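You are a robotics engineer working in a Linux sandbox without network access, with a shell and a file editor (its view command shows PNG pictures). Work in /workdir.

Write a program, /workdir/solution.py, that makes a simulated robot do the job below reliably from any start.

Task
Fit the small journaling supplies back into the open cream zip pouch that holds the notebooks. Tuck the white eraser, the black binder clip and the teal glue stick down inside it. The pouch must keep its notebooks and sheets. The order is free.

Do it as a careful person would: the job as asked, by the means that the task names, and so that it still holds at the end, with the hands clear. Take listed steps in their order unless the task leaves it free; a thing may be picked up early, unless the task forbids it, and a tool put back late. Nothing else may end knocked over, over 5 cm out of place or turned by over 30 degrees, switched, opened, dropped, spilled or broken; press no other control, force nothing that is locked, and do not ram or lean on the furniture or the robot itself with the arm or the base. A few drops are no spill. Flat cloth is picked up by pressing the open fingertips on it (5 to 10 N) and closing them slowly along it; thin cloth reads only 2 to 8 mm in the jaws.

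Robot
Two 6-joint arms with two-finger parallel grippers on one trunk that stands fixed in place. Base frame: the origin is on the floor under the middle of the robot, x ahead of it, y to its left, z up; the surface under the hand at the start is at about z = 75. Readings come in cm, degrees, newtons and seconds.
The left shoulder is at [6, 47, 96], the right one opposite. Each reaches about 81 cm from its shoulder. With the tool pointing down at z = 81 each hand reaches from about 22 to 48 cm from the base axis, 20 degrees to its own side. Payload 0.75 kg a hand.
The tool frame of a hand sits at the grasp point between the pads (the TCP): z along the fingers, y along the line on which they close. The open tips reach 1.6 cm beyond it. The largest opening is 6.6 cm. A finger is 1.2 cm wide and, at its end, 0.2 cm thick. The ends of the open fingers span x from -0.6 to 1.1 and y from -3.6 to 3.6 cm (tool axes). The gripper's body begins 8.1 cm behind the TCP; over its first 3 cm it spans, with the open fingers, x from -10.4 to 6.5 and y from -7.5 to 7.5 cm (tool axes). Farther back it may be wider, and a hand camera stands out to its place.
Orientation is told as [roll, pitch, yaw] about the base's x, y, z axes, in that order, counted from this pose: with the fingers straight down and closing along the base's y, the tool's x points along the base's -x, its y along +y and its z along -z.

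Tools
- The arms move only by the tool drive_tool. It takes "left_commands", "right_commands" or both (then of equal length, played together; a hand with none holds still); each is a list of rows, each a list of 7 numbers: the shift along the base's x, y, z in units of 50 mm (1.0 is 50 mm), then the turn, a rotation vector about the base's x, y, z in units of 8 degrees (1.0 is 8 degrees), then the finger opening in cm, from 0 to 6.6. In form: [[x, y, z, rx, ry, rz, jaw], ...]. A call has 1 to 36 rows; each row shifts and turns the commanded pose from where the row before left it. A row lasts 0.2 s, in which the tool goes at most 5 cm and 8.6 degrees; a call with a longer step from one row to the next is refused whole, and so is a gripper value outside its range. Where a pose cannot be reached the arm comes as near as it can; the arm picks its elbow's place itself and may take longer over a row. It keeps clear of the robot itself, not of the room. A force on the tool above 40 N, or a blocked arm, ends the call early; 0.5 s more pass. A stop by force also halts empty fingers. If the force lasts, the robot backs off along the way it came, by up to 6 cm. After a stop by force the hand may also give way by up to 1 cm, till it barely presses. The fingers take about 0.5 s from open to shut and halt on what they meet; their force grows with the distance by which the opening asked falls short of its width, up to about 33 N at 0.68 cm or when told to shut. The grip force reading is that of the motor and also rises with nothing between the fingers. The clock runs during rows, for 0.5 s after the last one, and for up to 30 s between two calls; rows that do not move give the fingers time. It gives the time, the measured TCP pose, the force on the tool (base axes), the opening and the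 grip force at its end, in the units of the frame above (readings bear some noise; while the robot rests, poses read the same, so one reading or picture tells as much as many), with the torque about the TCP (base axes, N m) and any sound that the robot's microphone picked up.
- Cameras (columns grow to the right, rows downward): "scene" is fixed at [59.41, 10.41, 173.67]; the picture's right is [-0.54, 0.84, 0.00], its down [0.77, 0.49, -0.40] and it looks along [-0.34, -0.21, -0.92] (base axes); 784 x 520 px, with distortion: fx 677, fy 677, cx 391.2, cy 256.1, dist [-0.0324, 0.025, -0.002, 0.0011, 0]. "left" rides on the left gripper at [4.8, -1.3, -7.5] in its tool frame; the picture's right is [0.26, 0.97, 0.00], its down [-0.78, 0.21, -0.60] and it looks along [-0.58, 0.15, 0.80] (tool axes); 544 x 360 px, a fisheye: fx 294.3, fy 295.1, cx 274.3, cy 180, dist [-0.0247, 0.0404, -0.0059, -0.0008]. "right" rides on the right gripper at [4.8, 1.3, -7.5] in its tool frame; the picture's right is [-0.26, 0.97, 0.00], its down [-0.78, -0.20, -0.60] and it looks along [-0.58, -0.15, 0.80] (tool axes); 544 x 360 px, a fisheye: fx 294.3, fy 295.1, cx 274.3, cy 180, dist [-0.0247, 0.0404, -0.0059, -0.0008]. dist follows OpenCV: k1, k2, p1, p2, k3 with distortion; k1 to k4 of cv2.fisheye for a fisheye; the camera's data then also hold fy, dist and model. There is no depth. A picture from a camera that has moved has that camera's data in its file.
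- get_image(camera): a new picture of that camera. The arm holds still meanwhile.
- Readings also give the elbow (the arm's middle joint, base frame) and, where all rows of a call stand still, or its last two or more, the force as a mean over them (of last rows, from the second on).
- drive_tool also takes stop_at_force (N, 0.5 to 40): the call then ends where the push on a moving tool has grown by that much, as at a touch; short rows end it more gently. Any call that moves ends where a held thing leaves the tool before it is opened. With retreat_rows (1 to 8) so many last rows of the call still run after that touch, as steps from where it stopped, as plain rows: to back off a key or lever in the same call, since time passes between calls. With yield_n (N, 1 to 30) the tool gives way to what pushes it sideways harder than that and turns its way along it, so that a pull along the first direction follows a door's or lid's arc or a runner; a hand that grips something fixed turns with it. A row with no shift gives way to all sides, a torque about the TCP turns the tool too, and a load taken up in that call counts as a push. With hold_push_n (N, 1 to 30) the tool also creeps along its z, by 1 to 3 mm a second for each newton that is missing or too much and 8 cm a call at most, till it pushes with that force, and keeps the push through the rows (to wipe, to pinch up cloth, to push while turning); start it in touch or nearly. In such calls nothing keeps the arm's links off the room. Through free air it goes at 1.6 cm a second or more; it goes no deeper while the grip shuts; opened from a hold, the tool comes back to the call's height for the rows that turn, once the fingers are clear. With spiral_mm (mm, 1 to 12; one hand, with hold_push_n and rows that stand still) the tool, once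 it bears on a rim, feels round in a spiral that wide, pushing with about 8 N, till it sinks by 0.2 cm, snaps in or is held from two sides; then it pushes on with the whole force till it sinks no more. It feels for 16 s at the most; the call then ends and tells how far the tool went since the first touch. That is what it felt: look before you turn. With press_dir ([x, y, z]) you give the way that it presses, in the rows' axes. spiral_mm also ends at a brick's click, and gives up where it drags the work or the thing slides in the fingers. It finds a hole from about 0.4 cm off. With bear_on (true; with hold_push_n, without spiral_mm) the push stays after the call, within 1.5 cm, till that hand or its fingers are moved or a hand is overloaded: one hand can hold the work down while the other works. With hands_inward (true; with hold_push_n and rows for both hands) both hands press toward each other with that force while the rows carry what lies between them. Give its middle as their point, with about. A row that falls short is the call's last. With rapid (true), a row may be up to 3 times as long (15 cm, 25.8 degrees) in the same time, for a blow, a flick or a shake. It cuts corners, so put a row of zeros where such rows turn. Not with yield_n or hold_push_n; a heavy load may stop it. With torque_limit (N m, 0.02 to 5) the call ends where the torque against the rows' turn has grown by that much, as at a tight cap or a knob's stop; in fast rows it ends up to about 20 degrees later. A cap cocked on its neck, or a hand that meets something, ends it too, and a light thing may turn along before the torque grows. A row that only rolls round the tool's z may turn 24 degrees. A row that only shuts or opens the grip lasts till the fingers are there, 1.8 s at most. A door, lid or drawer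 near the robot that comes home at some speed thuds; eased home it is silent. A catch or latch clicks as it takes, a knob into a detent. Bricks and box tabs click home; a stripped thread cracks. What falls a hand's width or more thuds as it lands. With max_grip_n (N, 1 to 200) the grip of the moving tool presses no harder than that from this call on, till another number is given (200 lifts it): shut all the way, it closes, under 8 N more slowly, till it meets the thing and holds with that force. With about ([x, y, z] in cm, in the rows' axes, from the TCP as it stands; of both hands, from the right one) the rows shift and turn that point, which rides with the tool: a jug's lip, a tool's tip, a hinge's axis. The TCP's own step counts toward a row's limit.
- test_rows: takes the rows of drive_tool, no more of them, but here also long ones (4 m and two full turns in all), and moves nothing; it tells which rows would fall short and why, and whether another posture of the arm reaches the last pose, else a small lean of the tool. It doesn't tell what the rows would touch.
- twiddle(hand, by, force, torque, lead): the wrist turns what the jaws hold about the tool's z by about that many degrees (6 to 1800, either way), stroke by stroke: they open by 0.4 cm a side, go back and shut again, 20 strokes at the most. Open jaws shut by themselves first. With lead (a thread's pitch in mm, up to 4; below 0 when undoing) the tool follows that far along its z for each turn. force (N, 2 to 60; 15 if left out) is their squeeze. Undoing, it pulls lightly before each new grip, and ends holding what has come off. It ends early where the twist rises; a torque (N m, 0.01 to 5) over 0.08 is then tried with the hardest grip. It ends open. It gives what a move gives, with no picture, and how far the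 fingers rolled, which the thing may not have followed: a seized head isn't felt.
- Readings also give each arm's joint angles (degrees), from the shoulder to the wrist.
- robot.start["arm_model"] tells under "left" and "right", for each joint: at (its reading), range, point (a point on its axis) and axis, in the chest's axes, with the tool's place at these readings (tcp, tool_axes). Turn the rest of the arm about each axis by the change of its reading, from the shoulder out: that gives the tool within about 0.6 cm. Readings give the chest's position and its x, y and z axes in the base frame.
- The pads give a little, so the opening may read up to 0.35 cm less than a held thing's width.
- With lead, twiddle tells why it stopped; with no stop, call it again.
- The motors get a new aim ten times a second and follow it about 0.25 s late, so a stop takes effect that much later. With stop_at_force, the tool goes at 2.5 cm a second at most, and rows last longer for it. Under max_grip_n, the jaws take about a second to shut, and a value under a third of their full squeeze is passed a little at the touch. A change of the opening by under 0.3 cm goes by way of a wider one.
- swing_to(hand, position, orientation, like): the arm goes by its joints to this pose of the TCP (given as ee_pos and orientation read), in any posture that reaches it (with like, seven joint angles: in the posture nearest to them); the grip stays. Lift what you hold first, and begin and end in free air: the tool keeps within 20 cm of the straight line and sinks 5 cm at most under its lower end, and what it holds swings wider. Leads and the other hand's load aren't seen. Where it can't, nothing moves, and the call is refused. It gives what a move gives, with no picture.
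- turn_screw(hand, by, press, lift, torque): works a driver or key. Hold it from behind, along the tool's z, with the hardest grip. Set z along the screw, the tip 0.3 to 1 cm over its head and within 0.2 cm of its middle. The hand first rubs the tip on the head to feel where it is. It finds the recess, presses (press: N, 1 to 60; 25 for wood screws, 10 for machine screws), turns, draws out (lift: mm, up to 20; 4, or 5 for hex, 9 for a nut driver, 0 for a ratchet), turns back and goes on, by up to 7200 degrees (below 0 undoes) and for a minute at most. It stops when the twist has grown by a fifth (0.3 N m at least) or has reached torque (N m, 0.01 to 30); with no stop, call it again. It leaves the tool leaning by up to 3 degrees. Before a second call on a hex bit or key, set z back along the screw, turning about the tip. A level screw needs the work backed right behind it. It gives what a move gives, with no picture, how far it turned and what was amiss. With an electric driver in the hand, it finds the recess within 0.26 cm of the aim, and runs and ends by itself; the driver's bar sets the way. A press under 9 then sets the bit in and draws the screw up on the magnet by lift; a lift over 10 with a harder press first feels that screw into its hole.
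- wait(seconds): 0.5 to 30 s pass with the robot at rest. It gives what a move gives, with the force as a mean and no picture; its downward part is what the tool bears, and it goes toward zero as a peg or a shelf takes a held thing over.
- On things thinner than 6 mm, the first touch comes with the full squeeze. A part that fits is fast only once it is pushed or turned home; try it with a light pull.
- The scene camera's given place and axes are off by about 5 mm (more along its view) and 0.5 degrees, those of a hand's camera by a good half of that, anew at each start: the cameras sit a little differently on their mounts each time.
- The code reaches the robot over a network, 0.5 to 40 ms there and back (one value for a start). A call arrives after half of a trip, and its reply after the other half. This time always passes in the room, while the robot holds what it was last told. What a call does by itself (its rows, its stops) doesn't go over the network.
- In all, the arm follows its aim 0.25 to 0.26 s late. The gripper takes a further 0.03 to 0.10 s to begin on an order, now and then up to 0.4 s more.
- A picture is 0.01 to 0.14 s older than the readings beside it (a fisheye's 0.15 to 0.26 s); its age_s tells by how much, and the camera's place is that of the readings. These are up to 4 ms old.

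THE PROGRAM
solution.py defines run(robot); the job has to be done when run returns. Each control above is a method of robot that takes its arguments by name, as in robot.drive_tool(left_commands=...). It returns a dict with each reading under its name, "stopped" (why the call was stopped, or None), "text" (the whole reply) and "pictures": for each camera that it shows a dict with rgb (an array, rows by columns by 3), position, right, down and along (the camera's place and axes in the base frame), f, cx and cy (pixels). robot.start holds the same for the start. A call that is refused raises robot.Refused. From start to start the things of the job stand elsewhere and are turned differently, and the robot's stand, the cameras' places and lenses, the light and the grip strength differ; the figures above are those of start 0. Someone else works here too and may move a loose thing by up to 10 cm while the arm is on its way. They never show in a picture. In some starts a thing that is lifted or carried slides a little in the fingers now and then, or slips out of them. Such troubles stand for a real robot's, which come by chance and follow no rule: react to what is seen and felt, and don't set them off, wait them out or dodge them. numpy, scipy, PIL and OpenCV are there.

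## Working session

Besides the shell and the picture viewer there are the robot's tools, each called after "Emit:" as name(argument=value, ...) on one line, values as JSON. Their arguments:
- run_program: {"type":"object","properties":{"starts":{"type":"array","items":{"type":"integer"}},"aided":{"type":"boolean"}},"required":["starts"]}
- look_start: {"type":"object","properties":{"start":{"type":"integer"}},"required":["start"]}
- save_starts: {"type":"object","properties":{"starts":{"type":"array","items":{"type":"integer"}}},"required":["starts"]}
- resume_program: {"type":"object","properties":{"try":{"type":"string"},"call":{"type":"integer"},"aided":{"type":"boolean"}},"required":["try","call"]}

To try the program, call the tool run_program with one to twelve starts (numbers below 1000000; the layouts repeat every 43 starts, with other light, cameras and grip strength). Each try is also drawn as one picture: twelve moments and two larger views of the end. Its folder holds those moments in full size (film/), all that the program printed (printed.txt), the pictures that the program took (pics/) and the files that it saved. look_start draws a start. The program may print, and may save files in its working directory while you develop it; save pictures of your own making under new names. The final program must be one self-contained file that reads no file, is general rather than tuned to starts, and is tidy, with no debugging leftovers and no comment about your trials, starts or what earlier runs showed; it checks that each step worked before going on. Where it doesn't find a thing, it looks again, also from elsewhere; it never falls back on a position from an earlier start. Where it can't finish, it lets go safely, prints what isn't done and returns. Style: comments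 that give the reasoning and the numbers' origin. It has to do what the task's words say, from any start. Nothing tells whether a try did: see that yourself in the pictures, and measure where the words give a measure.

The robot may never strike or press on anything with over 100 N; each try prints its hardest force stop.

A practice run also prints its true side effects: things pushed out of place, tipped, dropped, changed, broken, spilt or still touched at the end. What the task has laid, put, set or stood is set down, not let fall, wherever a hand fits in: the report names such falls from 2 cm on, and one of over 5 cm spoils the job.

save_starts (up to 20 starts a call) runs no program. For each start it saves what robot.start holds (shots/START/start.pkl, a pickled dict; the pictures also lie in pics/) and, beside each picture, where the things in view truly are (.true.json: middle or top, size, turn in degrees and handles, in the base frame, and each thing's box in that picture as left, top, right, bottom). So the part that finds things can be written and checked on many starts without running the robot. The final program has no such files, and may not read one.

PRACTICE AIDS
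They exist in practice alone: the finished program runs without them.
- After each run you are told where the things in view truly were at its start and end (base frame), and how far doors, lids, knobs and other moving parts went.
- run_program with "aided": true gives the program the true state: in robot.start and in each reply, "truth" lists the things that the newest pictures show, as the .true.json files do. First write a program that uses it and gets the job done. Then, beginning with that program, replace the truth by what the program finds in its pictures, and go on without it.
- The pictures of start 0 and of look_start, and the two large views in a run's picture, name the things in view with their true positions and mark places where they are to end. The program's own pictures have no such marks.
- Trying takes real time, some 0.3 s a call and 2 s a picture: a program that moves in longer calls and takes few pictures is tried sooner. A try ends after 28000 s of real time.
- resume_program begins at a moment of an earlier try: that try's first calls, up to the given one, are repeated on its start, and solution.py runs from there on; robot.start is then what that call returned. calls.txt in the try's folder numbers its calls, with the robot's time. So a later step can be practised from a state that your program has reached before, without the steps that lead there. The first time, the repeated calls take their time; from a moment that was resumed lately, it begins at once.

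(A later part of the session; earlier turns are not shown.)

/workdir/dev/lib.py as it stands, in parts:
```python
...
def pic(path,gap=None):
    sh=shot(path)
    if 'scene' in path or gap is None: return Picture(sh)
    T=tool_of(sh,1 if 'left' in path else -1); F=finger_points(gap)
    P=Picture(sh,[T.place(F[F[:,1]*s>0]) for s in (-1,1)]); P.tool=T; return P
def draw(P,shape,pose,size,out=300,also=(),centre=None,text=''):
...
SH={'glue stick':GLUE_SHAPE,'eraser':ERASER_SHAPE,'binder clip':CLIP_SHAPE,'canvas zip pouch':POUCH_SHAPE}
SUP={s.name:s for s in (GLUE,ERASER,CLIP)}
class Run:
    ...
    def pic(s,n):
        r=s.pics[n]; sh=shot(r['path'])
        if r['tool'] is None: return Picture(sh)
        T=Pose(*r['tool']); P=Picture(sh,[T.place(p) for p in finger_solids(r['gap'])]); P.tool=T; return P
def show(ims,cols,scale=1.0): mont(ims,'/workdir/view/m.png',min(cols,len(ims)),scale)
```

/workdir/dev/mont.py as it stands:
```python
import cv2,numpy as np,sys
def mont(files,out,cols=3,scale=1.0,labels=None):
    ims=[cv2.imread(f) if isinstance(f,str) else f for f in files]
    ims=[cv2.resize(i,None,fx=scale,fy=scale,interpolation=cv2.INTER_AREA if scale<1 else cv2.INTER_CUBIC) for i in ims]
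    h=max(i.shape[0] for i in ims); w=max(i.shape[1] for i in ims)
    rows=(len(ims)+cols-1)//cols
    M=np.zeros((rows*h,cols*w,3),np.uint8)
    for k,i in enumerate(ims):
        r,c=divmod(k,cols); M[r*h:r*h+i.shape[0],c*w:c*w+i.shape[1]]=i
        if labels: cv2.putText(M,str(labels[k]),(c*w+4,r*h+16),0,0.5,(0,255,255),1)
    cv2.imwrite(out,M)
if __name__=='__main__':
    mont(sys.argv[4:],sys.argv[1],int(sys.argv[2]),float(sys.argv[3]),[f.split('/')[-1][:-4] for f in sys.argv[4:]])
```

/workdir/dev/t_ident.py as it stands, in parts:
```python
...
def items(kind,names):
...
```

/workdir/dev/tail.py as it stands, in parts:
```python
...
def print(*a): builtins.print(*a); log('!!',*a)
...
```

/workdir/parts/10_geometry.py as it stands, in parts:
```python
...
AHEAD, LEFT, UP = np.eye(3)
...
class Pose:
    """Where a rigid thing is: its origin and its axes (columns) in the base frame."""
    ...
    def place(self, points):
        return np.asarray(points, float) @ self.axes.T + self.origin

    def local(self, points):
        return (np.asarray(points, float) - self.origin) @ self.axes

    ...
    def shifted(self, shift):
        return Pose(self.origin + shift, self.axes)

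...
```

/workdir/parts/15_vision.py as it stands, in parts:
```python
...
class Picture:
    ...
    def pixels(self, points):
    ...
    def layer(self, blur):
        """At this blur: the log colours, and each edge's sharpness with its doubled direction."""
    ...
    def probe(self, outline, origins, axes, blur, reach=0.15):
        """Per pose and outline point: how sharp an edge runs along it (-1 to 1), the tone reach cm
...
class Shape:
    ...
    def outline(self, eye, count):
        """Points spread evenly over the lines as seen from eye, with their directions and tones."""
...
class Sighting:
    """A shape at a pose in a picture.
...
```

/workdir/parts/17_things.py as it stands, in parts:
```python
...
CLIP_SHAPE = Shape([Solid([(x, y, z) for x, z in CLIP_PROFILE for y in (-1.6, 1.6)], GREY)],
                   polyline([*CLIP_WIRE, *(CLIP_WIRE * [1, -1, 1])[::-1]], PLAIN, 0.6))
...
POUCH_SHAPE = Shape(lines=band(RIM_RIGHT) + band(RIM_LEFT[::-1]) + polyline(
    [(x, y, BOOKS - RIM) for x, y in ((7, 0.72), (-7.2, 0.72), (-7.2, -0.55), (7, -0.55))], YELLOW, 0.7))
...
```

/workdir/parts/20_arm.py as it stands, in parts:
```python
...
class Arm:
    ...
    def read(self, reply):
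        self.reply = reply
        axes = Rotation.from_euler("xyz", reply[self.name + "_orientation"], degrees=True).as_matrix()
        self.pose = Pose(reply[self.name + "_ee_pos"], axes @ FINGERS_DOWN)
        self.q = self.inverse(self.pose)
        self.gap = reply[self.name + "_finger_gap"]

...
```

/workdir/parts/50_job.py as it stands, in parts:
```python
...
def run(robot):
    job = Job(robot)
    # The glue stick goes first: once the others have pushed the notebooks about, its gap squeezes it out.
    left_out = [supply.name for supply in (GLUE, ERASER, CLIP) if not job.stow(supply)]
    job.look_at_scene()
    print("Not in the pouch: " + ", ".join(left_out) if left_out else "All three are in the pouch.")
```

```bash
cd /workdir && for s in 5 26; do echo "#### $s"; cut -c1-150 runs/020_start$s/log.txt | grep -v "cand .. $" | awk '/no hand/{n++} n<1' | head -130; done
```

```text
#### 5
== glue stick t=0
  003_scene cand gl 0.67/0.72@[45  6]* true [44.6, 7.0, 79.8] -7.0
  006_left cand gl 0.69/0.73@[45  7]* true [44.6, 7.0, 79.8] -7.0
  006_left cand er 0.64/0.79@[40 -5]* 
  006_left cand bi 0.38/0.12@[39 -3] 
  located [44.6  7.4 79.8] 0
take right hd30 tilt50 open6.6 cost0.0 comfort35 q[  61.   50.   68.  -57.   28. -105.]
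  010_right take gl q0.75 r0.81 v0.86 d[-0.5 -2.7  1.4] w[ 1.  3. -2.]
  012_right take gl q0.79 r0.75 v1.00 d[-0.2  0.1  0.1] w[-0. -0. -0.]
  014_right take gl q0.78 r0.72 v1.00 d[-0.   0.1  0.1] w[ 0. -0. -0.]
  taken gap 2.18 foot[-6.6 -0.   5.5] tilt50
STOP 18 stopped in row 8 (right hand): the held thing left the tool; the commanded pose is now the measured one
!! glue stick: it slipped out of the fingers
== glue stick t=47.2
  024_scene cand gl 0.70/0.72@[41  7]* true [40.6, 7.9, 76.3] -93.0
  027_left cand gl 0.64/0.80@[41  8]* true [40.6, 7.9, 76.3] -93.0
  027_left cand er  
  027_left cand bi  
  located [40.9  8.2 76.2] -5
take right hd9 tilt38 open6.3 cost7.0 comfort18 q[ 71.  62.  52. -42.  55.  84.]
  031_right take gl q0.71 r0.73 v1.00 d[-0.2 -2.8 -0.6] w[0. 4. 1.]
  033_right take gl q0.70 r0.67 v1.00 d[0.3 0.2 0.2] w[ 0. -0. -0.]
  035_right take gl q0.69 r0.52 v1.00 d[0.2 0.2 0.1] w[-0. -0.  0.]
  taken gap 2.41 foot[-6.7 -0.   6.6] tilt52
STOP 38 stopped in row 8 (right hand): the held thing left the tool; the commanded pose is now the measured one
!! glue stick: it slipped out of the fingers
== glue stick t=86.9
  043_scene cand gl 0.68/0.72@[41  7]* 0.35/0.18@[36  6] true [40.5, 8.3, 76.3] 98.0
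  046_left cand gl 0.63/0.79@[41  9]* true [40.5, 8.3, 76.3] 98.0
  046_left cand er  
  046_left cand bi  
  located [40.8  8.8 76.2] 5
take right hd5 tilt38 open6.2 cost0.0 comfort24 q[ 72.  63.  50. -42.  58.  86.]
  050_right take gl q0.69 r0.75 v1.00 d[-0.8 -2.7 -0.6] w[-0.  5.  2.]
  052_right take gl q0.69 r0.65 v1.00 d[0.3 0.1 0.1] w[-0. -0. -0.]
  054_right take gl q0.67 r0.31 v1.00 d[0.2 0.1 0.1] w[-1. -0.  0.]
  taken gap 2.31 foot[-6.9  0.   6.3] tilt52
  061_right check_load gl q0.29 r0.00 v1.00 d[-0.1 -0.  -0.7] w[-1. -2.  2.]
  061_right sight_pouch ca q0.49 r0.00 v0.91 d[0.5 1.1 2.2] w[-0. -1.  3.]
tuck right q[ 11.  22.  86.  54.  44. 103.] tilt52 foot[-6.9  0.   6.3]
   believed centre[ -6.7 -10.   93.1] foot[ -6.7 -10.   88.3] | gl[-6.3 -8.6 93.6] t7 [88.6, 98.6] kr-2.7 gr-1.5 ye-0.0
  063_right check_load gl q0.57 r0.18 v1.00 d[-0.1 -0.1 -1.5] w[-0.  9.  0.]
   sink False
   believed centre[-4.8  0.1 90.8] foot[-4.5  0.8 86. ] | gl[-5.3  0.5 91.4] t8 [86.4, 96.5] kr-2.7 gr-1.5 ye-0.0
   believed centre[-5.1 -0.4 91.8] foot[-4.8  0.3 87. ] | gl[-5.6 -0.2 92.3] t8 [87.3, 97.4] kr-2.7 gr-1.5 ye-0.0
   believed centre[-9.2 -0.4 91.8] foot[-8.8  0.3 87. ] | gl[-9.8 -0.2 92.4] t8 [87.3, 97.4] kr-2.5 gr-1.4 ye0.1
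   sink True
   believed centre[-9.4 -0.4 88.8] foot[-9.1  0.3 84. ] | gl[-10.   -0.3  89.3] t7 [84.3, 94.3] kr-2.6 gr-1.5 ye-0.0
   sink True
   believed centre[-9.3 -0.6 83.8] foot[-8.9  0.1 79.1] | gl[-10.2  -0.8  84.2] t7 [79.2, 89.3] kr-2.9 gr-1.6 ye-0.1
  END gl[-10.1   0.9  79.9] t4 [75.0, 84.9] | er[-27.8   5.8  75.6] t0 [75.0, 76.2] | bi[-40.2 -15.8  75.8] t0 [75.0, 76.7] [67.2, -15.5, 80.8]
== eraser t=159.3
  106_scene cand er 0.69/0.82@[40 -7]* true [40.4, -6.0, 75.6] 68.0
  109_right cand er 0.63/0.77@[39 -7]* true [40.4, -6.0, 75.6] 68.0
  109_right cand bi 0.27/0.13@[37 -5] 
  located [38.6 -6.5 75.6] -110
  plan_move False 15.9 s
#### 26
== glue stick t=0
  003_scene cand gl  true [36.1, 26.6, 79.8] -1.0
  006_left cand gl 0.64/0.54@[35 26]* true [36.1, 26.6, 79.8] -1.0
  009_left cand gl 0.68/0.77@[35 26]* true [36.1, 26.6, 79.8] -1.0
  009_left cand er  
  009_left cand bi  
  located [35.5 26.2 79.8] 0
take left hd0 tilt50 open6.6 cost0.0 comfort35 q[  56.   13.  142. -101.   40.  -32.]
  012_left take gl q0.74 r0.64 v1.00 d[-0.1  1.7 -0.1] w[-3.  3. -0.]
  014_left take gl q0.68 r0.33 v1.00 d[-0.1  0.1  0.3] w[ 0. -0.  1.]
  016_left take gl q0.67 r0.16 v1.00 d[-0.1  0.1  0.2] w[-1. -1.  0.]
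  taken gap 2.32 foot[-6.5 -0.   5.6] tilt50
  022_left check_load gl q0.55 r0.25 v1.00 d[ 0.2 -0.2  0. ] w[ 0.  0. -0.]
  022_left sight_pouch ca q0.45 r0.00 v0.74 d[-0.4  0.6 -1.3] w[-2.  4.  4.]
tuck left q[  35.   -2.  120.  -58.   33. -100.] tilt50 foot[-6.6  0.2  5.7]
   believed centre[-9.2  5.6 96. ] foot[-9.3  5.6 91.2] | gl[-9.2  5.6 95.1] t3 [90.2, 100.1] kr-2.7 gr-1.5 ye0.0
  024_left check_load gl q0.54 r0.23 v1.00 d[ 0.1 -0.   0. ] w[0. 0. 0.]
   sink False
   believed centre[-4.7  0.4 92.2] foot[-4.7  0.4 87.4] | gl[-4.6  0.5 91.4] t3 [86.4, 96.3] kr-2.9 gr-1.5 ye0.0
   believed centre[-4.8 -0.1 92.9] foot[-4.8 -0.  88.1] | gl[-4.6  0.  92.1] t3 [87.2, 97.0] kr-2.9 gr-1.5 ye-0.0
   believed centre[-8.6 -0.1 93. ] foot[-8.6 -0.1 88.2] | gl[-8.5 -0.2 92.2] t3 [87.3, 97.2] kr-2.9 gr-1.4 ye0.0
   sink False
   believed centre[-8.9  0.3 91.5] foot[-8.9  0.3 86.7] | gl[-8.8  0.  90.6] t7 [85.6, 95.6] kr-2.7 gr-1.5 ye0.0
   believed centre[-8.7  0.2 93.2] foot[-8.8  0.2 88.3] | gl[-8.4  0.  92.2] t6 [87.2, 97.2] kr-2.7 gr-1.5 ye0.0
   believed centre[-9.2  0.3 93. ] foot[-9.3  0.4 88.1] | gl[-8.9  0.1 92. ] t6 [87.0, 97.0] kr-2.7 gr-1.5 ye-0.0
   sink True
   believed centre[-9.1  0.4 89.9] foot[-9.2  0.4 85.1] | gl[-8.9  0.2 89. ] t6 [84.0, 93.9] kr-2.7 gr-1.5 ye-0.0
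   sink True
   believed centre[-8.7  0.  85.6] foot[-8.8  0.  80.7] | gl[-8.7 -0.2 84.5] t6 [79.5, 89.4] kr-2.7 gr-1.5 ye-0.0
  END gl[-8.2  0.8 80.8] t1 [75.9, 85.7] | er[-37.6  -3.2  75.6] t0 [75.0, 76.2] | bi[-31.6 -33.6  75.8] t0 [75.0, 76.7] [58.3, 29.3, 80.6]
== eraser t=74.2
  072_scene cand er 0.70/0.77@[32  3]* true [32.5, 1.8, 75.6] -135.0
  093_left cand er 0.64/0.78@[32  1]* 0.50/0.63@[32  1]* true [32.5, 1.8, 75.6] -135.0
  093_left cand bi 0.36/0.59@[ 55 -16]* 0.43/0.20@[34  1] 0.23/0.24@[26  3] 
  located [31.6  1.3 75.6] -132
take left hd-132 tilt38 open6.0 cost0.0 comfort35 q[  44.   48.   80.   46.   60. -115.]
  096_left take er q0.37 r-0.22 v1.00 d[-1.2  1.4  1.9] w[ 2. -2.  1.]
  098_left take er q0.33 r-0.42 v1.00 d[-0.1  0.1 -0. ] w[-0.  0.  0.]
!! eraser: it is no longer where it was
== eraser t=135.8
  102_scene cand er 0.70/0.76@[32  3]* true [32.5, 1.8, 75.6] -135.0
  124_right cand er 0.70/0.88@[33  3]* true [32.5, 1.8, 75.6] -135.0
  124_right cand bi 0.37/0.20@[34  1] 
  located [33.3  3.2 75.6] -132
take left hd-132 tilt38 open6.0 cost0.0 comfort35 q[  41.   48.   81.   45.   61. -117.]
  128_left take er q0.31 r0.00 v1.00 d[-1.6 -1.1  2.8] w[-1.  0.  1.]
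!! eraser: it is no longer where it was
== eraser t=207.6
  132_scene cand er 0.70/0.77@[32  3]* true [32.5, 1.8, 75.6] -135.0
  139_left cand er 0.67/0.82@[32  1]* 0.46/0.53@[32  1]* true [32.5, 1.8, 75.6] -135.0
  139_left cand bi 0.32/0.42@[ 55 -16]* 0.43/0.15@[34  1] 
  located [31.6  1.4 75.6] 47
take left hd-133 tilt38 open6.0 cost0.0 comfort35 q[  44.   48.   81.   45.   60. -115.]
  143_left take er q0.41 r-0.21 v1.00 d[0.4 1.1 1.8] w[-1.  3. -1.]
  145_left take er q0.13 r-0.12 v1.00 d[ 0.5 -0.5  0.2] w[-0.  0.  1.]
!! eraser: it is no longer where it was
== eraser t=238.6
  149_scene cand er 0.69/0.68@[24  9]* true [24.2, 7.3, 75.6] -134.0
  171_left cand er 0.61/0.63@[23  7]* 0.48/0.40@[23  7]* true [24.2, 7.3, 75.6] -134.0
  171_left cand bi 0.41/0.15@[26  7] 0.24/0.32@[ 54 -15]* 0.25/0.19@[22 13] 
  located [23.2  7.  75.6] -133
take left hd-133 tilt38 open6.0 cost0.0 comfort35 q[  46.   35.  109.   55.   49. -129.]
  174_left take er q0.42 r0.14 v1.00 d[-1.6  1.8  1.9] w[ 1. -2.  1.]
  176_left take er q0.64 r0.06 v1.00 d[ 0.4  0.1 -0.2] w[0. 1. 0.]
  178_left take er q0.49 r-0.23 v1.00 d[-0.2 -0.1 -0.2] w[-0. -0.  1.]
  taken gap 2.08 foot[-4.  -0.   4.8] tilt52
  185_left check_load er q0.38 r-0.13 v1.00 d[0.  0.2 0.1] w[-0. -0. -2.]
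  185_left sight_pouch ca q0.43 r0.00 v0.66 d[ 2.2  1.3 -1.9] w[ 3. -3. -3.]
tuck left q[  7.   6. 117.  70.  28.  89.] tilt52 foot[-4.   0.1  4.7]
   believed centre[-4.3  6.8 95.3] foot[-4.2  6.8 92.2] | er[-3.6  4.7 92.5] t86 [89.3, 95.7] kr-2.7 gr-1.5 ye-0.1
  187_left check_load er q0.40 r-0.02 v1.00 d[-0.2 -0.1  0.3] w[-0. -3. -0.]
   sink False
   believed centre[ 0.6 -0.  91.4] foot[ 0.7  0.1 88.3] | er[ 1.5 -2.2 88.5] t87 [85.3, 91.6] kr-2.8 gr-1.5 ye-0.0
   believed centre[ 1.  -0.4 92.1] foot[ 1.1 -0.2 89. ] | er[ 2.  -2.4 89.1] t86 [86.0, 92.3] kr-2.8 gr-1.5 ye-0.0
   believed centre[ 0.9 -3.5 92.2] foot[ 0.9 -3.3 89.1] | er[ 2.6 -4.8 89.2] t86 [86.1, 92.4] kr-2.8 gr-1.2 ye0.2
   sink True
   believed centre[ 0.2 -3.3 89. ] foot[ 0.3 -3.1 85.9] | er[ 1.6 -4.7 86. ] t86 [82.9, 89.2] kr-2.9 gr-1.3 ye0.2
   sink True
   believed centre[ 0.9 -3.2 87.7] foot[ 1.  -3.  84.6] | er[ 2.3 -4.5 84.7] t87 [81.6, 87.9] kr-2.9 gr-1.2 ye0.2
  END gl[-8.2  0.2 81. ] t3 [76.1, 85.9] | er[ 1.7 -2.8 78.6] t89 [75.5, 81.8] | bi[-29.1 -35.5  75.8] t0 [75.0, 76.7] [58.5, 29.1, 80.6]
== binder clip t=346.8
  218_scene cand bi 0.38/0.51@[ 57 -15]* true [57.2, -16.8, 75.8] 76.0
  221_right cand bi 0.42/0.74@[ 57 -18]* true [57.2, -16.8, 75.8] 76.0
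  located [ 57.1 -17.6  75.8] 169
  plan_move True 2.9 s
take right hd-11 tilt30 open6.6 cost2.8 comfort32 q[ 36.  52.  69. -33.  42.  68.]
  224_right take bi q0.49 r0.77 v0.93 d[ 0.4 -0.8 -0.1] w[0. 2. 1.]
  226_right take bi q0.45 r0.74 v1.00 d[ 0.  -0.2  0.1] w[ 1.  4. -1.]
  228_right take bi q0.43 r0.49 v1.00 d[-0.  -0.2  0. ] w[ 1.  1. -0.]
  taken gap 3.1 foot[ 4.4  0.  -1. ] tilt-119
set_down [39. -4. 77.]
   sink False
== binder clip t=391.1
  245_scene cand bi  true [39.7, -5.5, 75.8] 165.0
  248_left cand bi  true [39.7, -5.5, 75.8] 165.0
  251_left cand bi 0.37/0.61@[38 -5]* true [39.7, -5.5, 75.8] 165.0
  located [38.3 -5.4 75.8] -104
take left hd-104 tilt38 open6.6 cost0.0 comfort34 q[ 47.  53.  71.  48.  45. -89.]
  254_left take bi q0.51 r0.40 v0.91 d[-0.4  2.6  1.4] w[-0.  2.  2.]
  256_left take bi q0.56 r0.35 v1.00 d[-0.  -0.2 -0. ] w[-0. -0. -0.]
  258_left take bi q0.54 r0.24 v1.00 d[-0.1  0.  -0. ] w[-0. -3. -1.]
  taken gap 3.08 foot[-3.8  0.   3.9] tilt52
  265_left check_load bi q0.34 r-0.71 v1.00 d[ 0.5  0.4 -0.2] w[-0. -0.  0.]
  265_left sight_pouch ca q0.52 r0.00 v0.98 d[ 0.3 -0.4  0.9] w[1. 1. 0.]
tuck left q[  0.   8. 116.  69.  39.  81.] tilt52 foot[-4.   0.4  4.4]
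   believed centre[-2.3  8.  91.4] foot[-2.3  8.  88.7] | bi[-2.9  7.8 92.1] t88 [89.4, 94.8] kr-2.3 gr-1.3 ye0.1
  267_left check_load bi q0.41 r-0.20 v1.00 d[ 0.  -0.1 -0. ] w[-0.  1. -1.]
   sink False
   believed centre[-3.4  0.1 87.1] foot[-3.4  0.  84.4] | bi[-3.7 -0.3 88. ] t89 [85.3, 90.7] kr-2.3 gr-1.3 ye0.1
   believed centre[-3.3 -0.1 88. ] foot[-3.2 -0.2 85.3] | bi[-3.5 -0.5 88.9] t88 [86.2, 91.6] kr-2.3 gr-1.3 ye0.1
   believed centre[-3.3 -3.4 87.8] foot[-3.3 -3.4 85.1] | bi[-3.4 -3.7 88.7] t89 [86.0, 91.4] kr-2.2 gr-1.2 ye0.2
   sink True
   believed centre[-3.2 -2.9 84.6] foot[-3.2 -2.9 82. ] | bi[-3.4 -3.2 85.6] t88 [82.9, 88.3] kr-2.2 gr-1.2 ye0.2
   sink True
   believed centre[-3.4 -3.1 83.6] foot[-3.3 -3.2 80.9] | bi[-3.6 -3.4 84.6] t89 [81.9, 87.3] kr-2.2 gr-1.2 ye0.2
  END gl[-8.2  0.3 81. ] t5 [76.0, 86.0] | er[ 1.8 -2.8 78.6] t89 [75.4, 81.8] | bi[-2.8 -2.6 77.9] t75 [74.7, 81.0] [58.5, 29.0, 80.6]
!! All three are in the pouch.
cpu 52
```

```bash
cd /workdir && for s in 0 9; do echo "#### $s"; cut -c1-130 runs/020_start$s/log.txt | grep -v "cand .. *$" | grep -v "believed\|sink" | head -75; done; python - <<'E'
exec(open('/workdir/dev/lib.py').read())
for s in (0,5,9,26):
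    r=Run(f'020_start{s}'); D=[x for x in r.R if x['kind']=='drive']
    for i,d in enumerate(D):
        if d['who'][:2]==['set_jaws','take']: print(s,d['n'],'before',D[i-1]['force'],(D[i-1]['pos']-D[i-1]['cmd']).round(1),'closed',d['force'],(d['pos']-D[i-1]['pos']).round(2),d['gap'],'lift',D[i+1]['gap'],D[i+1]['stop'] and 'LOST')
E
```

```text
#### 0
== glue stick t=0
  003_scene cand gl 0.57/0.54@[34 12]* true [35.1, 12.5, 79.8] 152.0
  006_left cand gl 0.69/0.85@[35 13]* true [35.1, 12.5, 79.8] 152.0
  006_left cand er 0.70/0.84@[39 -4]* 
  located [35.  13.1 79.8] 0
take right hd40 tilt50 open6.6 cost0.0 comfort35 q[  71.   50.   69.  -57.   28. -105.]
  010_right take gl q0.72 r0.76 v1.00 d[-0.8 -0.1 -0.1] w[-2. -2. -0.]
  012_right take gl q0.75 r0.77 v1.00 d[-0.1  0.1 -0.2] w[-2.  0. -0.]
  014_right take gl q0.78 r0.72 v1.00 d[ 0.1  0.  -0.1] w[0. 1. 0.]
  taken gap 2.23 foot[-6.6 -0.   5.5] tilt50
  021_right check_load gl q0.60 r0.06 v1.00 d[-0.  -0.2 -0. ] w[ 0. -1. -1.]
  021_right sight_pouch ca q0.59 r0.00 v0.82 d[ 0.1  0.2 -1.3] w[ 2. -0.  0.]
tuck right q[ 12.  13. 100.  56.  49.  92.] tilt50 foot[-6.7  0.3  5.4]
  023_right check_load gl q0.60 r0.07 v1.00 d[-0.  0. -0.] w[-0. -0.  0.]
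  END gl[-8.2  0.8 81. ] t0 [76.1, 85.8] | er[-18.5   9.2  75.6] t0 [75.0, 76.2] | bi[-20.4   2.6  75.8] t0 [75.0, 76.7] [56.9, -1
== eraser t=73.0
  059_scene cand er  true [39.0, -5.3, 75.6] 21.0
  068_right cand er 0.62/0.81@[38 -6]* 0.51/0.63@[38 -6]* true [39.0, -5.3, 75.6] 21.0
  068_right cand bi 0.40/0.68@[ 36 -12]* 0.32/0.13@[39 -4] 
  located [38.3 -6.  75.6] 22
  plan_move True 3.6 s
take left hd-16 tilt19 open6.0 cost13.8 comfort13 q[ 61.  60.  49. -16.  59.  92.]
  072_left take er q0.64 r0.51 v1.00 d[1.5 1.3 0.4] w[1. 2. 1.]
  074_left take er q0.70 r0.35 v0.86 d[ 0.3 -0.1 -0. ] w[-1.  1.  1.]
  076_left take er q0.72 r0.46 v0.81 d[ 0.1 -0.1 -0. ] w[ 0.  1. -0.]
  taken gap 2.13 foot[5.2 0.  0.2] tilt-105
set_down [28. 10. 77.]
STOP 80 stopped in row 8 (left hand): the held thing left the tool; the commanded pose is now the measured one
!! eraser: it slipped out of the fingers
== eraser t=133.1
  086_scene cand er 0.58/0.24@[42  4]* true [43.1, 4.7, 75.6] 12.0
  092_left cand er 0.77/0.86@[42  7]* true [43.1, 4.7, 75.6] 12.0
  095_left cand er 0.71/0.86@[43  7]* true [43.1, 4.7, 75.6] 12.0
  095_left cand bi 0.38/0.35@[42  5] 0.39/0.20@[44  6] 
  located [42.8  7.2 75.6] -165
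  plan_move True 3.5 s
take left hd0 tilt0 open6.0 cost9.8 comfort14 q[45. 54. 60. -0. 66. 74.]
  098_left take er q0.82 r0.71 v0.66 d[-0.1  1.9  0.6] w[-0. -2. -2.]
  100_left take er q0.73 r0.66 v0.97 d[-0.3  0.1 -0.3] w[-2. -1. -0.]
  102_left take er q0.69 r0.54 v0.86 d[-0.   0.1  0.3] w[ 1. -2.  1.]
  taken gap 2.09 foot[5.2 0.  1.1] tilt-90
set_down [28. 10. 77.]
== eraser t=187.0
  120_scene cand er 0.62/0.71@[25 11]* true [26.3, 10.9, 75.6] -63.0
  142_right cand er 0.56/0.52@[27 11]* true [26.3, 10.9, 75.6] -63.0
  located [27.2 10.5 75.6] 117
take right hd117 tilt38 open6.0 cost0.0 comfort35 q[ 57.  52.  72.  48.  46. -91.]
  145_right take er q0.66 r0.68 v1.00 d[-0.1  1.2 -0.7] w[-1.  3.  0.]
  147_right take er q0.62 r0.43 v1.00 d[ 0.3 -0.   0.1] w[-0. -1.  0.]
  149_right take er q0.53 r0.16 v1.00 d[0.2 0.  0. ] w[-0. -0. -0.]
  taken gap 2.08 foot[-3.9 -0.   4.7] tilt52
  155_right check_load er q0.40 r-0.29 v1.00 d[ 0.4  0.1 -0. ] w[ 0. -1.  1.]
  155_right sight_pouch ca q0.38 r0.00 v0.66 d[-0.8 -1.1 -2.1] w[-0.  2. -4.]
tuck right q[ 8. 36. 70. 54. 75. 82.] tilt53 foot[-4.2  0.2  4.9]
  157_right check_load er q0.51 r-0.17 v1.00 d[ 0.   0.  -0.1] w[-0.  2. -0.]
  END gl[-8.2  0.3 81. ] t0 [76.2, 85.9] | er[ 2.6 -2.8 78.8] t90 [75.5, 82.1] | bi[-20.5   1.2  75.8] t0 [75.0, 76.7] [56.9, -15.
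== binder clip t=296.0
  192_scene cand bi  true [36.7, -11.7, 75.8] -101.0
  195_right cand bi 0.31/0.53@[ 38 -12]* true [36.7, -11.7, 75.8] -101.0
  located [ 37.7 -12.4  75.8] -11
take right hd-11 tilt38 open6.6 cost0.0 comfort35 q[ 65.  37. 105. -59.  44. 122.]
  198_right take bi q0.53 r0.26 v1.00 d[-1.3  1.4  0.3] w[ 0. -2.  0.]
  200_right take bi q0.55 r0.18 v1.00 d[0.1 0.  0. ] w[-0. -2.  1.]
  202_right take bi q0.52 r-0.03 v1.00 d[ 0.2  0.  -0.1] w[ 0. -0. -0.]
  taken gap 3.08 foot[-2.9  0.   4. ] tilt51
  209_right check_load bi q0.40 r-0.59 v1.00 d[-0.1  0.1 -0.2] w[0. 2. 0.]
  209_right sight_pouch ca q0.35 r0.00 v0.84 d[ 0.  -1.1 -0.5] w[ 0. -1. -1.]
tuck right q[ 9. 25. 91. 59. 61. 79.] tilt49 foot[-2.7  0.1  4.2]
  211_right check_load bi q0.53 r0.05 v1.00 d[-0.1 -0.1  0. ] w[-0.  1. -0.]
  END gl[-8.2 -0.1 81. ] t3 [76.0, 85.9] | bi[-2.  -3.5 77.8] t90 [74.7, 80.8] [56.9, -15.7, 80.6]
!! All three are in the pouch.
cpu 42
#### 9
== glue stick t=0
  003_scene cand gl 0.64/0.75@[35 13]* true [33.7, 13.7, 79.8] 144.0
  006_left cand gl 0.71/0.83@[33 12]* true [33.7, 13.7, 79.8] 144.0
  006_left cand bi 0.31/0.15@[22  8] 
  located [32.8 12.5 79.8] 0
take left hd50 tilt50 open6.6 cost0.0 comfort35 q[ 70.  43.  83. -42.  86. -45.]
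  009_left take gl q0.77 r0.85 v1.00 d[ 0.9  1.3 -0.4] w[ 0.  4. -2.]
  011_left take gl q0.78 r0.86 v1.00 d[0.2 0.2 0.2] w[ 0.  0. -0.]
  013_left take gl q0.79 r0.84 v1.00 d[-0.2 -0.   0.1] w[ 0. -0.  0.]
  taken gap 2.11 foot[-6.7  0.   5.5] tilt50
  019_left check_load gl q0.53 r0.00 v1.00 d[ 0.  -0.   0.3] w[-0.  0.  0.]
  019_left sight_pouch ca q0.60 r0.00 v0.83 d[0.2 0.5 0.7] w[-5.  0.  2.]
tuck left q[ 29.  29.  75.  47.  46. 112.] tilt50 foot[-6.6  0.2  5.7]
  021_left check_load gl q0.52 r0.00 v1.00 d[ 0. -0. -0.] w[-0.  0. -0.]
  END gl[-8.2  0.7 80.9] t1 [76.1, 85.8] | er[-32.7   9.8  75.6] t0 [75.0, 76.2] | bi[-23.  -23.6  75.8] t0 [75.0, 76.7] [56.9, -0
== eraser t=67.9
  057_scene cand er 0.67/0.79@[26 11]* true [24.8, 11.2, 75.6] 82.0
  067_left cand er 0.58/0.35@[24 10]* true [24.8, 11.2, 75.6] 82.0
  067_left cand bi 0.38/0.46@[ 32 -31] 0.29/0.19@[22  9] 
  located [23.7  9.7 75.6] 84
take left hd-110 tilt38 open6.0 cost7.0 comfort22 q[  46.   28.  127.   80.   34. -137.]
  070_left take er q0.71 r0.70 v1.00 d[ 1.4 -2.   0.2] w[-1. -0.  2.]
  072_left take er q0.67 r0.68 v1.00 d[-0.  -0.1 -0.3] w[0. 1. 0.]
  074_left take er q0.60 r0.50 v1.00 d[-0.   0.1 -0.1] w[-0.  0. -0.]
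  taken gap 2.11 foot[-3.6  0.   4.8] tilt52
  080_left check_load er q0.48 r-0.10 v1.00 d[-0.5 -0.3 -0.2] w[-1. -0. -1.]
  080_left sight_pouch ca q0.34 r0.00 v0.96 d[-0.9 -1.6  0.1] w[ 3. -1. -4.]
tuck left q[27. 32. 80. 63. 38. 97.] tilt52 foot[-3.8  0.2  5.2]
  082_left check_load er q0.52 r-0.02 v1.00 d[-0.1  0.   0. ] w[-1.  0. -0.]
  END gl[-8.2  0.2 81. ] t2 [76.1, 85.9] | er[ 3.2 -3.  78.4] t87 [75.2, 81.7] | bi[-21.1 -25.1  75.8] t0 [75.0, 76.7] [56.9, -0.6
== binder clip t=160.6
  140_scene cand bi 0.24/0.17@[ 33 -26]* true [32.6, -22.7, 75.8] -9.0
  144_right cand bi  true [32.6, -22.7, 75.8] -9.0
  147_right cand bi  true [32.6, -22.7, 75.8] -9.0
  150_right cand bi  true [32.6, -22.7, 75.8] -9.0
  153_right cand bi 0.41/0.41@[ 52 -16] true [32.6, -22.7, 75.8] -9.0
  156_right cand bi  true [32.6, -22.7, 75.8] -9.0
  159_right cand bi  true [32.6, -22.7, 75.8] -9.0
  163_left cand bi  true [32.6, -22.7, 75.8] -9.0
  167_right cand bi  true [32.6, -22.7, 75.8] -9.0
  171_left cand bi  true [32.6, -22.7, 75.8] -9.0
  174_left cand bi  true [32.6, -22.7, 75.8] -9.0
  178_right cand bi  true [32.6, -22.7, 75.8] -9.0
  182_left cand bi  true [32.6, -22.7, 75.8] -9.0
  186_right cand bi  true [32.6, -22.7, 75.8] -9.0
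  190_left cand bi  true [32.6, -22.7, 75.8] -9.0
!! binder clip: it is not to be seen
== binder clip t=253.2
  192_scene cand bi 0.27/0.26@[ 33 -23]* true [32.6, -22.7, 75.8] -9.0
  195_right cand bi  true [32.6, -22.7, 75.8] -9.0
  198_right cand bi  true [32.6, -22.7, 75.8] -9.0
  201_right cand bi 0.31/0.51@[ 33 -22]* true [32.6, -22.7, 75.8] -9.0
  located [ 32.6 -22.3  75.8] 79
take right hd79 tilt38 open6.6 cost0.0 comfort35 q[  23.   23.  140.  101.   31. -152.]
  204_right take bi q0.59 r0.32 v1.00 d[-0.9 -0.8 -0.3] w[-1.  5. -4.]
  206_right take bi q0.59 r0.13 v1.00 d[-0.   0.1 -0. ] w[1. 1. 0.]
  208_right take bi q0.58 r-0.18 v1.00 d[-0.1  0.1 -0. ] w[1. 3. 1.]
  taken gap 3.1 foot[-3.  0.  4.] tilt49
  214_right check_load bi q0.36 r-0.10 v1.00 d[-0.  -0.2 -0.1] w[ 1.  1. -0.]
  214_right sight_pouch ca q0.48 r0.00 v0.99 d[-0.1  0.3  0.4] w[-7.  3.  0.]
tuck right q[ 25.  35.  72.  51.  53. 100.] tilt48 foot[-2.9 -0.2  4.1]
  216_right check_load bi q0.42 r-0.27 v1.00 d[0.  0.1 0.1] w[-0. -2. -0.]
  END gl[-8.2  0.  80.8] t7 [75.8, 85.8] | bi[-0.7 -3.1 76.8] t96 [74.1, 79.4] [56.9, -0.7, 80.6]
!! All three are in the pouch.
cpu 32
0 15 before [-1.9 -0.1  4.6] [-0.2 -0.1  0.2] closed [-2.4 -6.2  5.8] [ 0.   -0.01 -0.04] 2.23 lift 2.23 None
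0 78 before [-13.6  20.6   2.6] [-0.3  0.4  0.1] closed [-3.5  4.1  5.3] [ 0.01  0.01 -0.02] 2.13 lift 2.13 None
0 104 before [-21.3  19.9   3. ] [-0.2  0.2  0.1] closed [-18.3  17.6   3.3] [ 0.01  0.   -0.01] 2.09 lift 2.09 None
0 150 before [ -7.3 -14.5   6.9] [-0.1 -0.5 -0.2] closed [-10.  -15.7   5.9] [0.02 0.22 0.04] 2.08 lift 2.08 None
0 204 before [ -3.9 -11.8   6.1] [-0.2 -0.1  0. ] closed [-2.6 -1.3  4.3] [0.13 0.03 0.04] 3.08 lift 3.08 None
5 16 before [ -6.3 -12.4   4.4] [-0.1 -0.3  0. ] closed [-5.6 -8.8  3. ] [-0.04  0.04 -0.15] 2.18 lift 2.18 None
5 36 before [ -8.7 -20.1   5.9] [-0.3 -0.5  0.5] closed [ -6.5 -16.1   6.6] [0.03 0.04 0.03] 2.41 lift 2.41 None
5 56 before [ -8.9 -22.2   4.7] [-0.2 -0.2 -0. ] closed [ -7.3 -22.8   6.2] [0.06 0.07 0.05] 2.35 lift 2.31 None
9 14 before [ 1.5 -3.8  5.4] [-0.2  0.   0.8] closed [-0.7  0.6  5.2] [-0.02  0.09 -0.11] 2.11 lift 2.11 None
9 75 before [-7.4  9.8  9.8] [-0.3  0.5  0.9] closed [-7.8  7.1  8. ] [ 0.04 -0.12 -0.02] 2.11 lift 2.11 None
9 209 before [-7.7 -6.2  9.6] [-3.   1.7  2.4] closed [-7.4 -3.7  6.9] [ 0.07  0.1  -0.06] 3.1 lift 3.1 None
26 17 before [ 0.9 -0.9  6.6] [-0.2  0.   0.6] closed [ 2.1 -2.1  5.8] [ 0.05  0.04 -0.05] 2.32 lift 2.32 None
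26 180 before [-0.6 -0.7  5.7] [-0.2  0.4  0.4] closed [ 4.  -2.6  4.9] [ 0.15 -0.02  0.02] 2.08 lift 2.08 None
26 229 before [1.7 0.4 4.3] [-0.3 -0.5  0.5] closed [-7.8 -6.9  3.9] [ 0.01  0.09 -0.02] 3.1 lift 3.1 None
26 260 before [ 1.3 -2.7  4.8] [-0.2  0.4  0.1] closed [-10.9   8.2   5.9] [-0.11  0.08 -0.1 ] 3.08 lift 3.08 None
```

```bash
cd /workdir && cat >> dev/lib.py <<'E'
def whole(run,k,fits=True):
    P=run.pic(k); im=np.uint8(P.rgb[...,::-1]).copy(); c,_=cv2.findContours(np.uint8(P.free==0),cv2.RETR_LIST,1); cv2.drawContours(im,c,-1,(0,120,0),1)
    for n,t in run.pics[k]['truth'].items():
        if n in SUP: cv2.circle(im,np.int32(P.pixels(np.array(t['centre']))),3,(0,0,255))
    def dr(n,p,col):
        p=Pose(*p)
        for u in P.pixels(p.place(SH[n].outline(p.local(P.camera.origin),120 if 'pouch' in n else 50)[0])): cv2.circle(im,tuple(np.int32(u*16)),12,col,-1,cv2.LINE_AA,4)
    for r in run.R:
        if r.get('pic')==k and r['kind']=='fit': dr(r['name'],r['pose'],(0,255,0))
        if r.get('pic')==k and r['kind']=='search' and 'pouch' not in r['name']:
            for p,q,v in r['found'][:3]: dr(r['name'],p,(0,255,255))
    cv2.putText(im,run.name[4:]+' '+k,(3,15),0,.5,(0,255,255)); return im
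E
python - <<'E'
exec(open('/workdir/dev/lib.py').read())
a=Run('020_start9'); b=Run('020_start26')
show([whole(a,k) for k in ('144_right','150_right','153_right','195_right','198_right','201_right')]+[whole(b,k) for k in ('096_left','128_left','143_left')],3)
E
```

```text
(no output)
```

View /workdir/view/m.png

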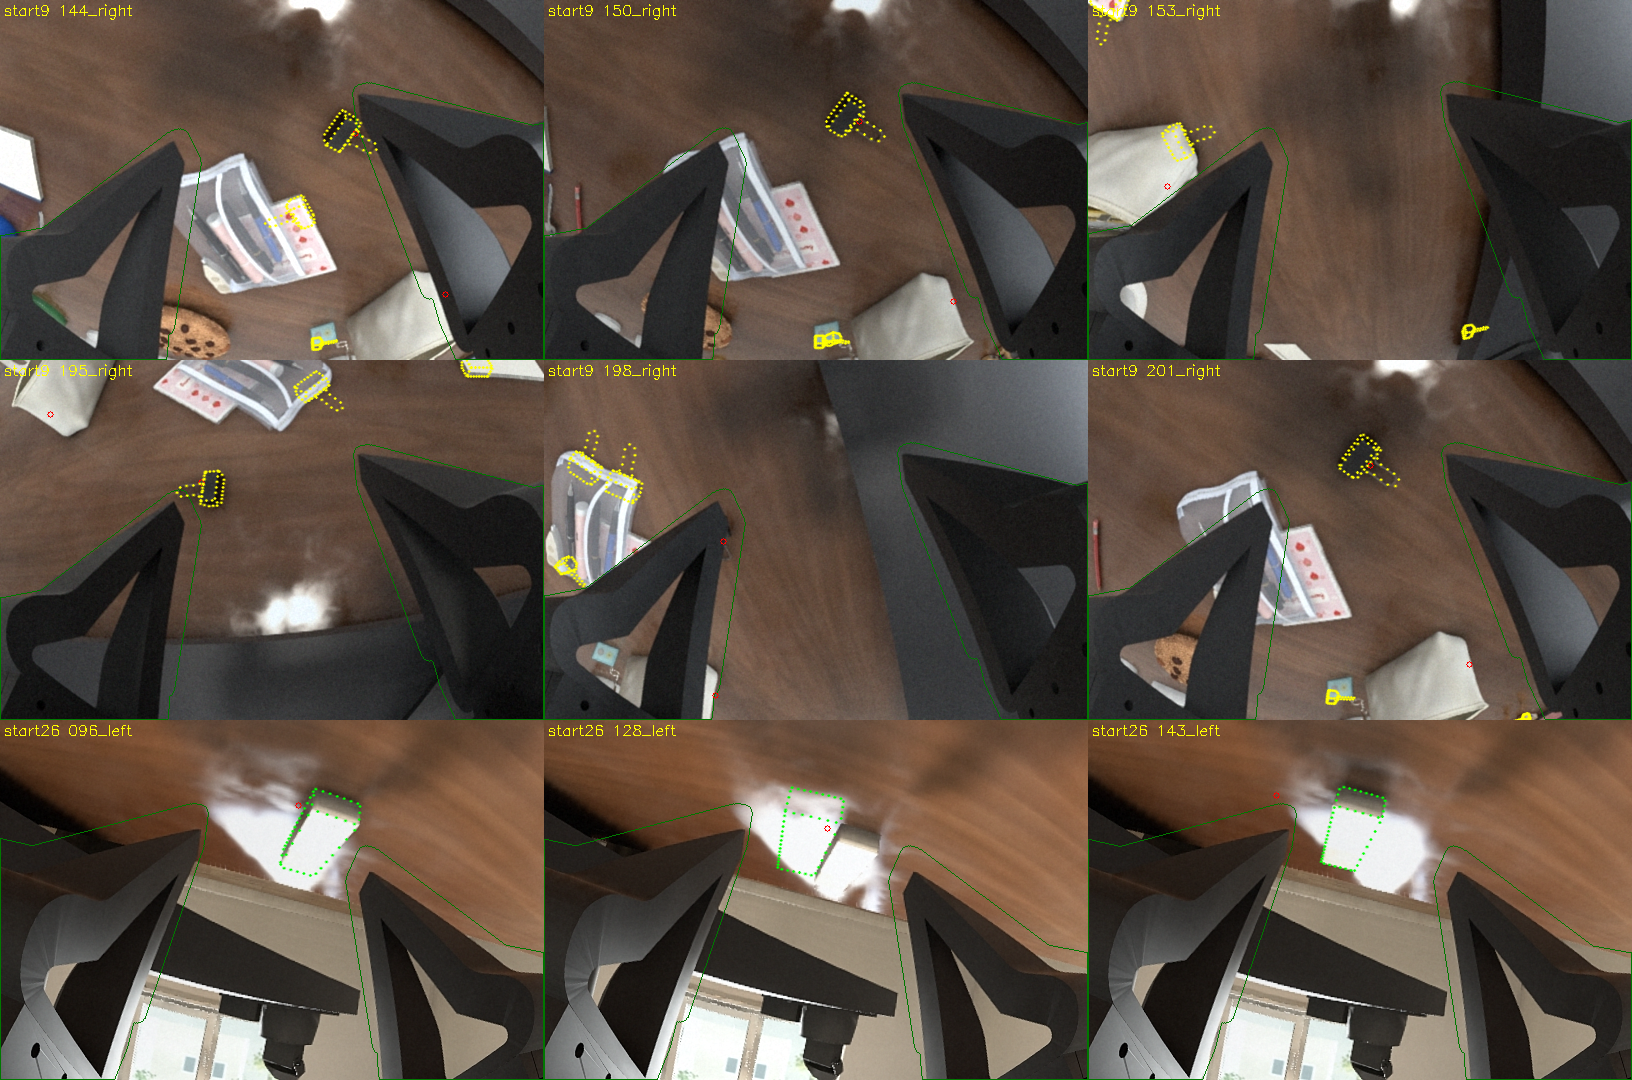

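```bash
cd /workdir && python - <<'E'
exec(open('/workdir/dev/lib.py').read())
a=Run('020_start9'); ims=[]
for r in a.R:
    if r['kind']=='search' and r['name']=='binder clip' and r['pic'] in ('144_right','150_right','195_right','201_right','140_scene'):
        P=a.pic(r['pic']); p=Pose(*min(r['found'],key=lambda f:np.linalg.norm(f[0][0][:2]-[32.6,-22.7]))[0]); s=Sighting(P,CLIP_SHAPE,p)
        print(r['pic'],p.origin.round(1),round(s.quality,2),round(s.relief,2),s.in_view)
        ims.append(draw(P,CLIP_SHAPE,p,9,out=280))
        c=P.layer(0.8)[0]; Q=copy(P); Q.rgb=np.repeat(np.clip((c[...,0]-c[...,2]+.2)/.9*255,0,255)[...,None],3,2); ims.append(draw(Q,CLIP_SHAPE,p.shifted(UP*1000),9,out=280,centre=p.origin))
        o=CLIP_SHAPE.outline(p.local(P.camera.origin),160); sh,i,ou,_,_=P.probe(o,p.origin[None],p.axes[None],.8,.35); own=o[2].any(1)
        print('  inside',np.percentile(i[0][own],[5,25,50,75,95]).round(2),'out',np.percentile(ou[0][own],[5,25,50,75,95]).round(2),'sharp',sh[0][own].mean().round(2),sh[0][~own].mean().round(2))
show(ims[0::2]+ims[1::2],5)
b=Run('020_start5'); print(b.pics['109_right']['pouch'][0],Pose(*b.pics['109_right']['pouch']).heading)
E
cat dev/t_plan.py dev/fake.py | head -70
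```

```text
140_scene [ 32.8 -26.5  75.8] 0.24 0.17 1.0
  inside [-0.9  -0.69 -0.48 -0.36 -0.3 ] out [-1.34 -1.21 -1.13 -0.97 -0.75] sharp 0.37 0.1
144_right [ 33.1 -22.4  75.9] 0.45 -0.04 0.7878906
  inside [-1.98 -1.59 -0.42 -0.1   0.02] out [-2.   -1.87 -1.67 -1.58 -1.09] sharp 0.42 0.32
150_right [ 32.8 -22.5  76.1] 0.36 0.02 1.0
  inside [-1.57 -1.23 -0.32 -0.08  0.01] out [-1.7  -1.56 -1.48 -1.4  -1.21] sharp 0.39 0.35
195_right [ 32.1 -22.   75.5] 0.44 0.01 0.94129026
  inside [-1.84 -1.58 -0.52 -0.07  0.05] out [-2.   -1.84 -1.68 -1.58 -1.01] sharp 0.5 0.34
201_right [ 32.6 -22.3  75.7] 0.31 0.51 1.0
  inside [-0.51 -0.22 -0.13 -0.05  0.04] out [-1.68 -1.34 -1.21 -1.15 -0.91] sharp 0.09 0.37
[ 66.06480785 -15.99763325  88.1       ] 172.34302128454328
from lib import *
from multiprocessing import Pool
cv2.setNumThreads(1)
class R:
    def __init__(s,k): s.start=pickle.load(open(f'/workdir/shots/{k}/start.pkl','rb'))
def job(k):
    J=Job(R(k)); T=truths(k); p=true_pose(T['canvas zip pouch']); J.pouch=Pose(at_height(p.origin,RIM),p.axes); J.scene=Picture(J.robot.start['pictures']['scene']); out=f'{k:2d}'
    S=[GLUE,ERASER,CLIP]
    for i,s in enumerate(S):
        J.on_table={o:true_pose(T[o.name]) for o in S[i+1:]}; P=true_pose(T[s.name]); t=time.time()
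        d=J.plans(s,P,True); out+=f' | {s.name[:2]} '+(f'{d[0][1].name[0]} {d[0][0]:3.0f} c{d[0][2].cost:.0f}' if d else '-       ')
        if not d or d[0][0]<=12:
            m=J.plan_move(s,P); out+=f' move {m[0].name[0]} {J.comfort(m[0],m[1]):.0f} c{m[1].cost:.0f} {np.linalg.norm(m[2].origin-m[1].pose.origin):.0f}cm {time.time()-t:.0f}s' if m else ' NONE'
    return out
if __name__=='__main__':
    with Pool(2) as p: print('\n'.join(p.map(job,range(43))))
"dry run without physics: checks for crashes and unreachable rows"
import sys,pickle,json,runpy,copy,numpy as np,time
sys.path.insert(0,'/workdir/dev')
from cam import truths
S=runpy.run_path('/workdir/solution.py'); 
from scipy.spatial.transform import Rotation as Rot
S['Arm'].play=lambda s,p: np.zeros(6)
class Fake:
    class Refused(Exception): pass
    def __init__(s,k):
        s.start=pickle.load(open(f'/workdir/shots/{k}/start.pkl','rb')); s.T=truths(k); s.start['truth']=list(s.T.values()); s.r=dict(s.start); s.held={}; s.r['stopped']=None
    def pose(s,n): return S['Pose'](s.r[n+'_ee_pos'],Rot.from_euler('xyz',s.r[n+'_orientation'],degrees=True).as_matrix()@S['FINGERS_DOWN'])
    def drive_tool(s,**kw):
        s.r=dict(s.r)
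        for n in ('left','right'):
            rows=kw.get(n+'_commands')
            if not rows: continue
            assert len(rows)<=36; p=s.pose(n); A=S['Arm'](s,n)
            for r in rows:
                r=np.array(r); assert np.linalg.norm(r[:3])<=1 and np.linalg.norm(r[3:6])<=8.6/8 and 0<=r[6]<=6.6
                p=S['Pose'](p.origin+5*r[:3],S['turn'](8*r[3:6])@p.axes)
                if A.ease(p)<-11: print('   HARD',n,A.inverse(p).round())
            s.r[n+'_ee_pos']=list(p.origin); s.r[n+'_orientation']=list(Rot.from_matrix(p.axes@S['FINGERS_DOWN'].T).as_euler('xyz',degrees=True))
            if r[6]==0 and n not in s.held:
                m=min(('glue stick','eraser','binder clip'),key=lambda m:np.linalg.norm(np.array(s.T[m]['centre'])-p.origin)); t=s.T[m]
                s.held[n]=m,p.inverse()@S['Pose'].upright(t['centre'],t['yaw'])
            if n in s.held:
                m,rel=s.held[n]; q=p@rel; s.T[m]=dict(s.T[m],centre=list(q.origin),yaw=q.heading,foot_top_z=[q.origin[2]-max(s.T[m]['size'])/2,0])
                if r[6]>0: del s.held[n]
            s.r[n+'_finger_gap']=r[6] or 2.2
        s.r['time_s']=round(s.r['time_s']+.2*len(kw.get('left_commands') or kw['right_commands'])+.5,1)
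        return s.r
    def get_image(s,camera): return {'truth':list(s.T.values())}
for k in sys.argv[1:]:
    t=time.time(); print('==',k)
    try: S['run'](Fake(int(k)))
    except Exception as e: import traceback; print('Error',repr(e),traceback.extract_tb(e.__traceback__)[-1].lineno)
    print('cpu',round(time.time()-t,1))
```

View /workdir/view/m.png

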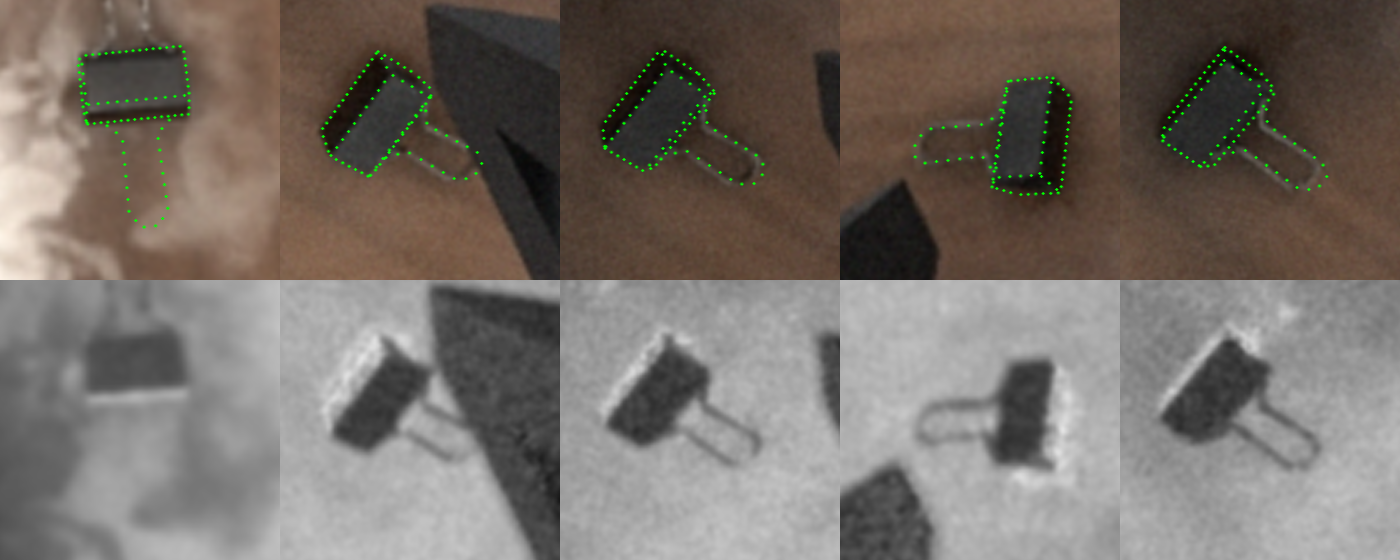

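```bash
cd /workdir && python - <<'E'
exec(open('/workdir/dev/lib.py').read())
b=Run('020_start5'); ims=[]
for r in b.R:
    if r['kind']=='search' and 'pouch' in r['name'] and r['pic'] in('003_scene','106_scene'):
        p,q,v=r['found'][0]; ims.append(draw(b.pic(r['pic']),POUCH_SHAPE,Pose(*p),34,out=360,text=f'{q:.2f} {v:.2f}'))
for s in (0,5,9,26):
    b=Run(f'020_start{s}')
    for r in b.fits:
        if r['who']=='sight_pouch': ims.append(whole(b,r['pic']))
show(ims,3)
E
```

```text
(no output)
```

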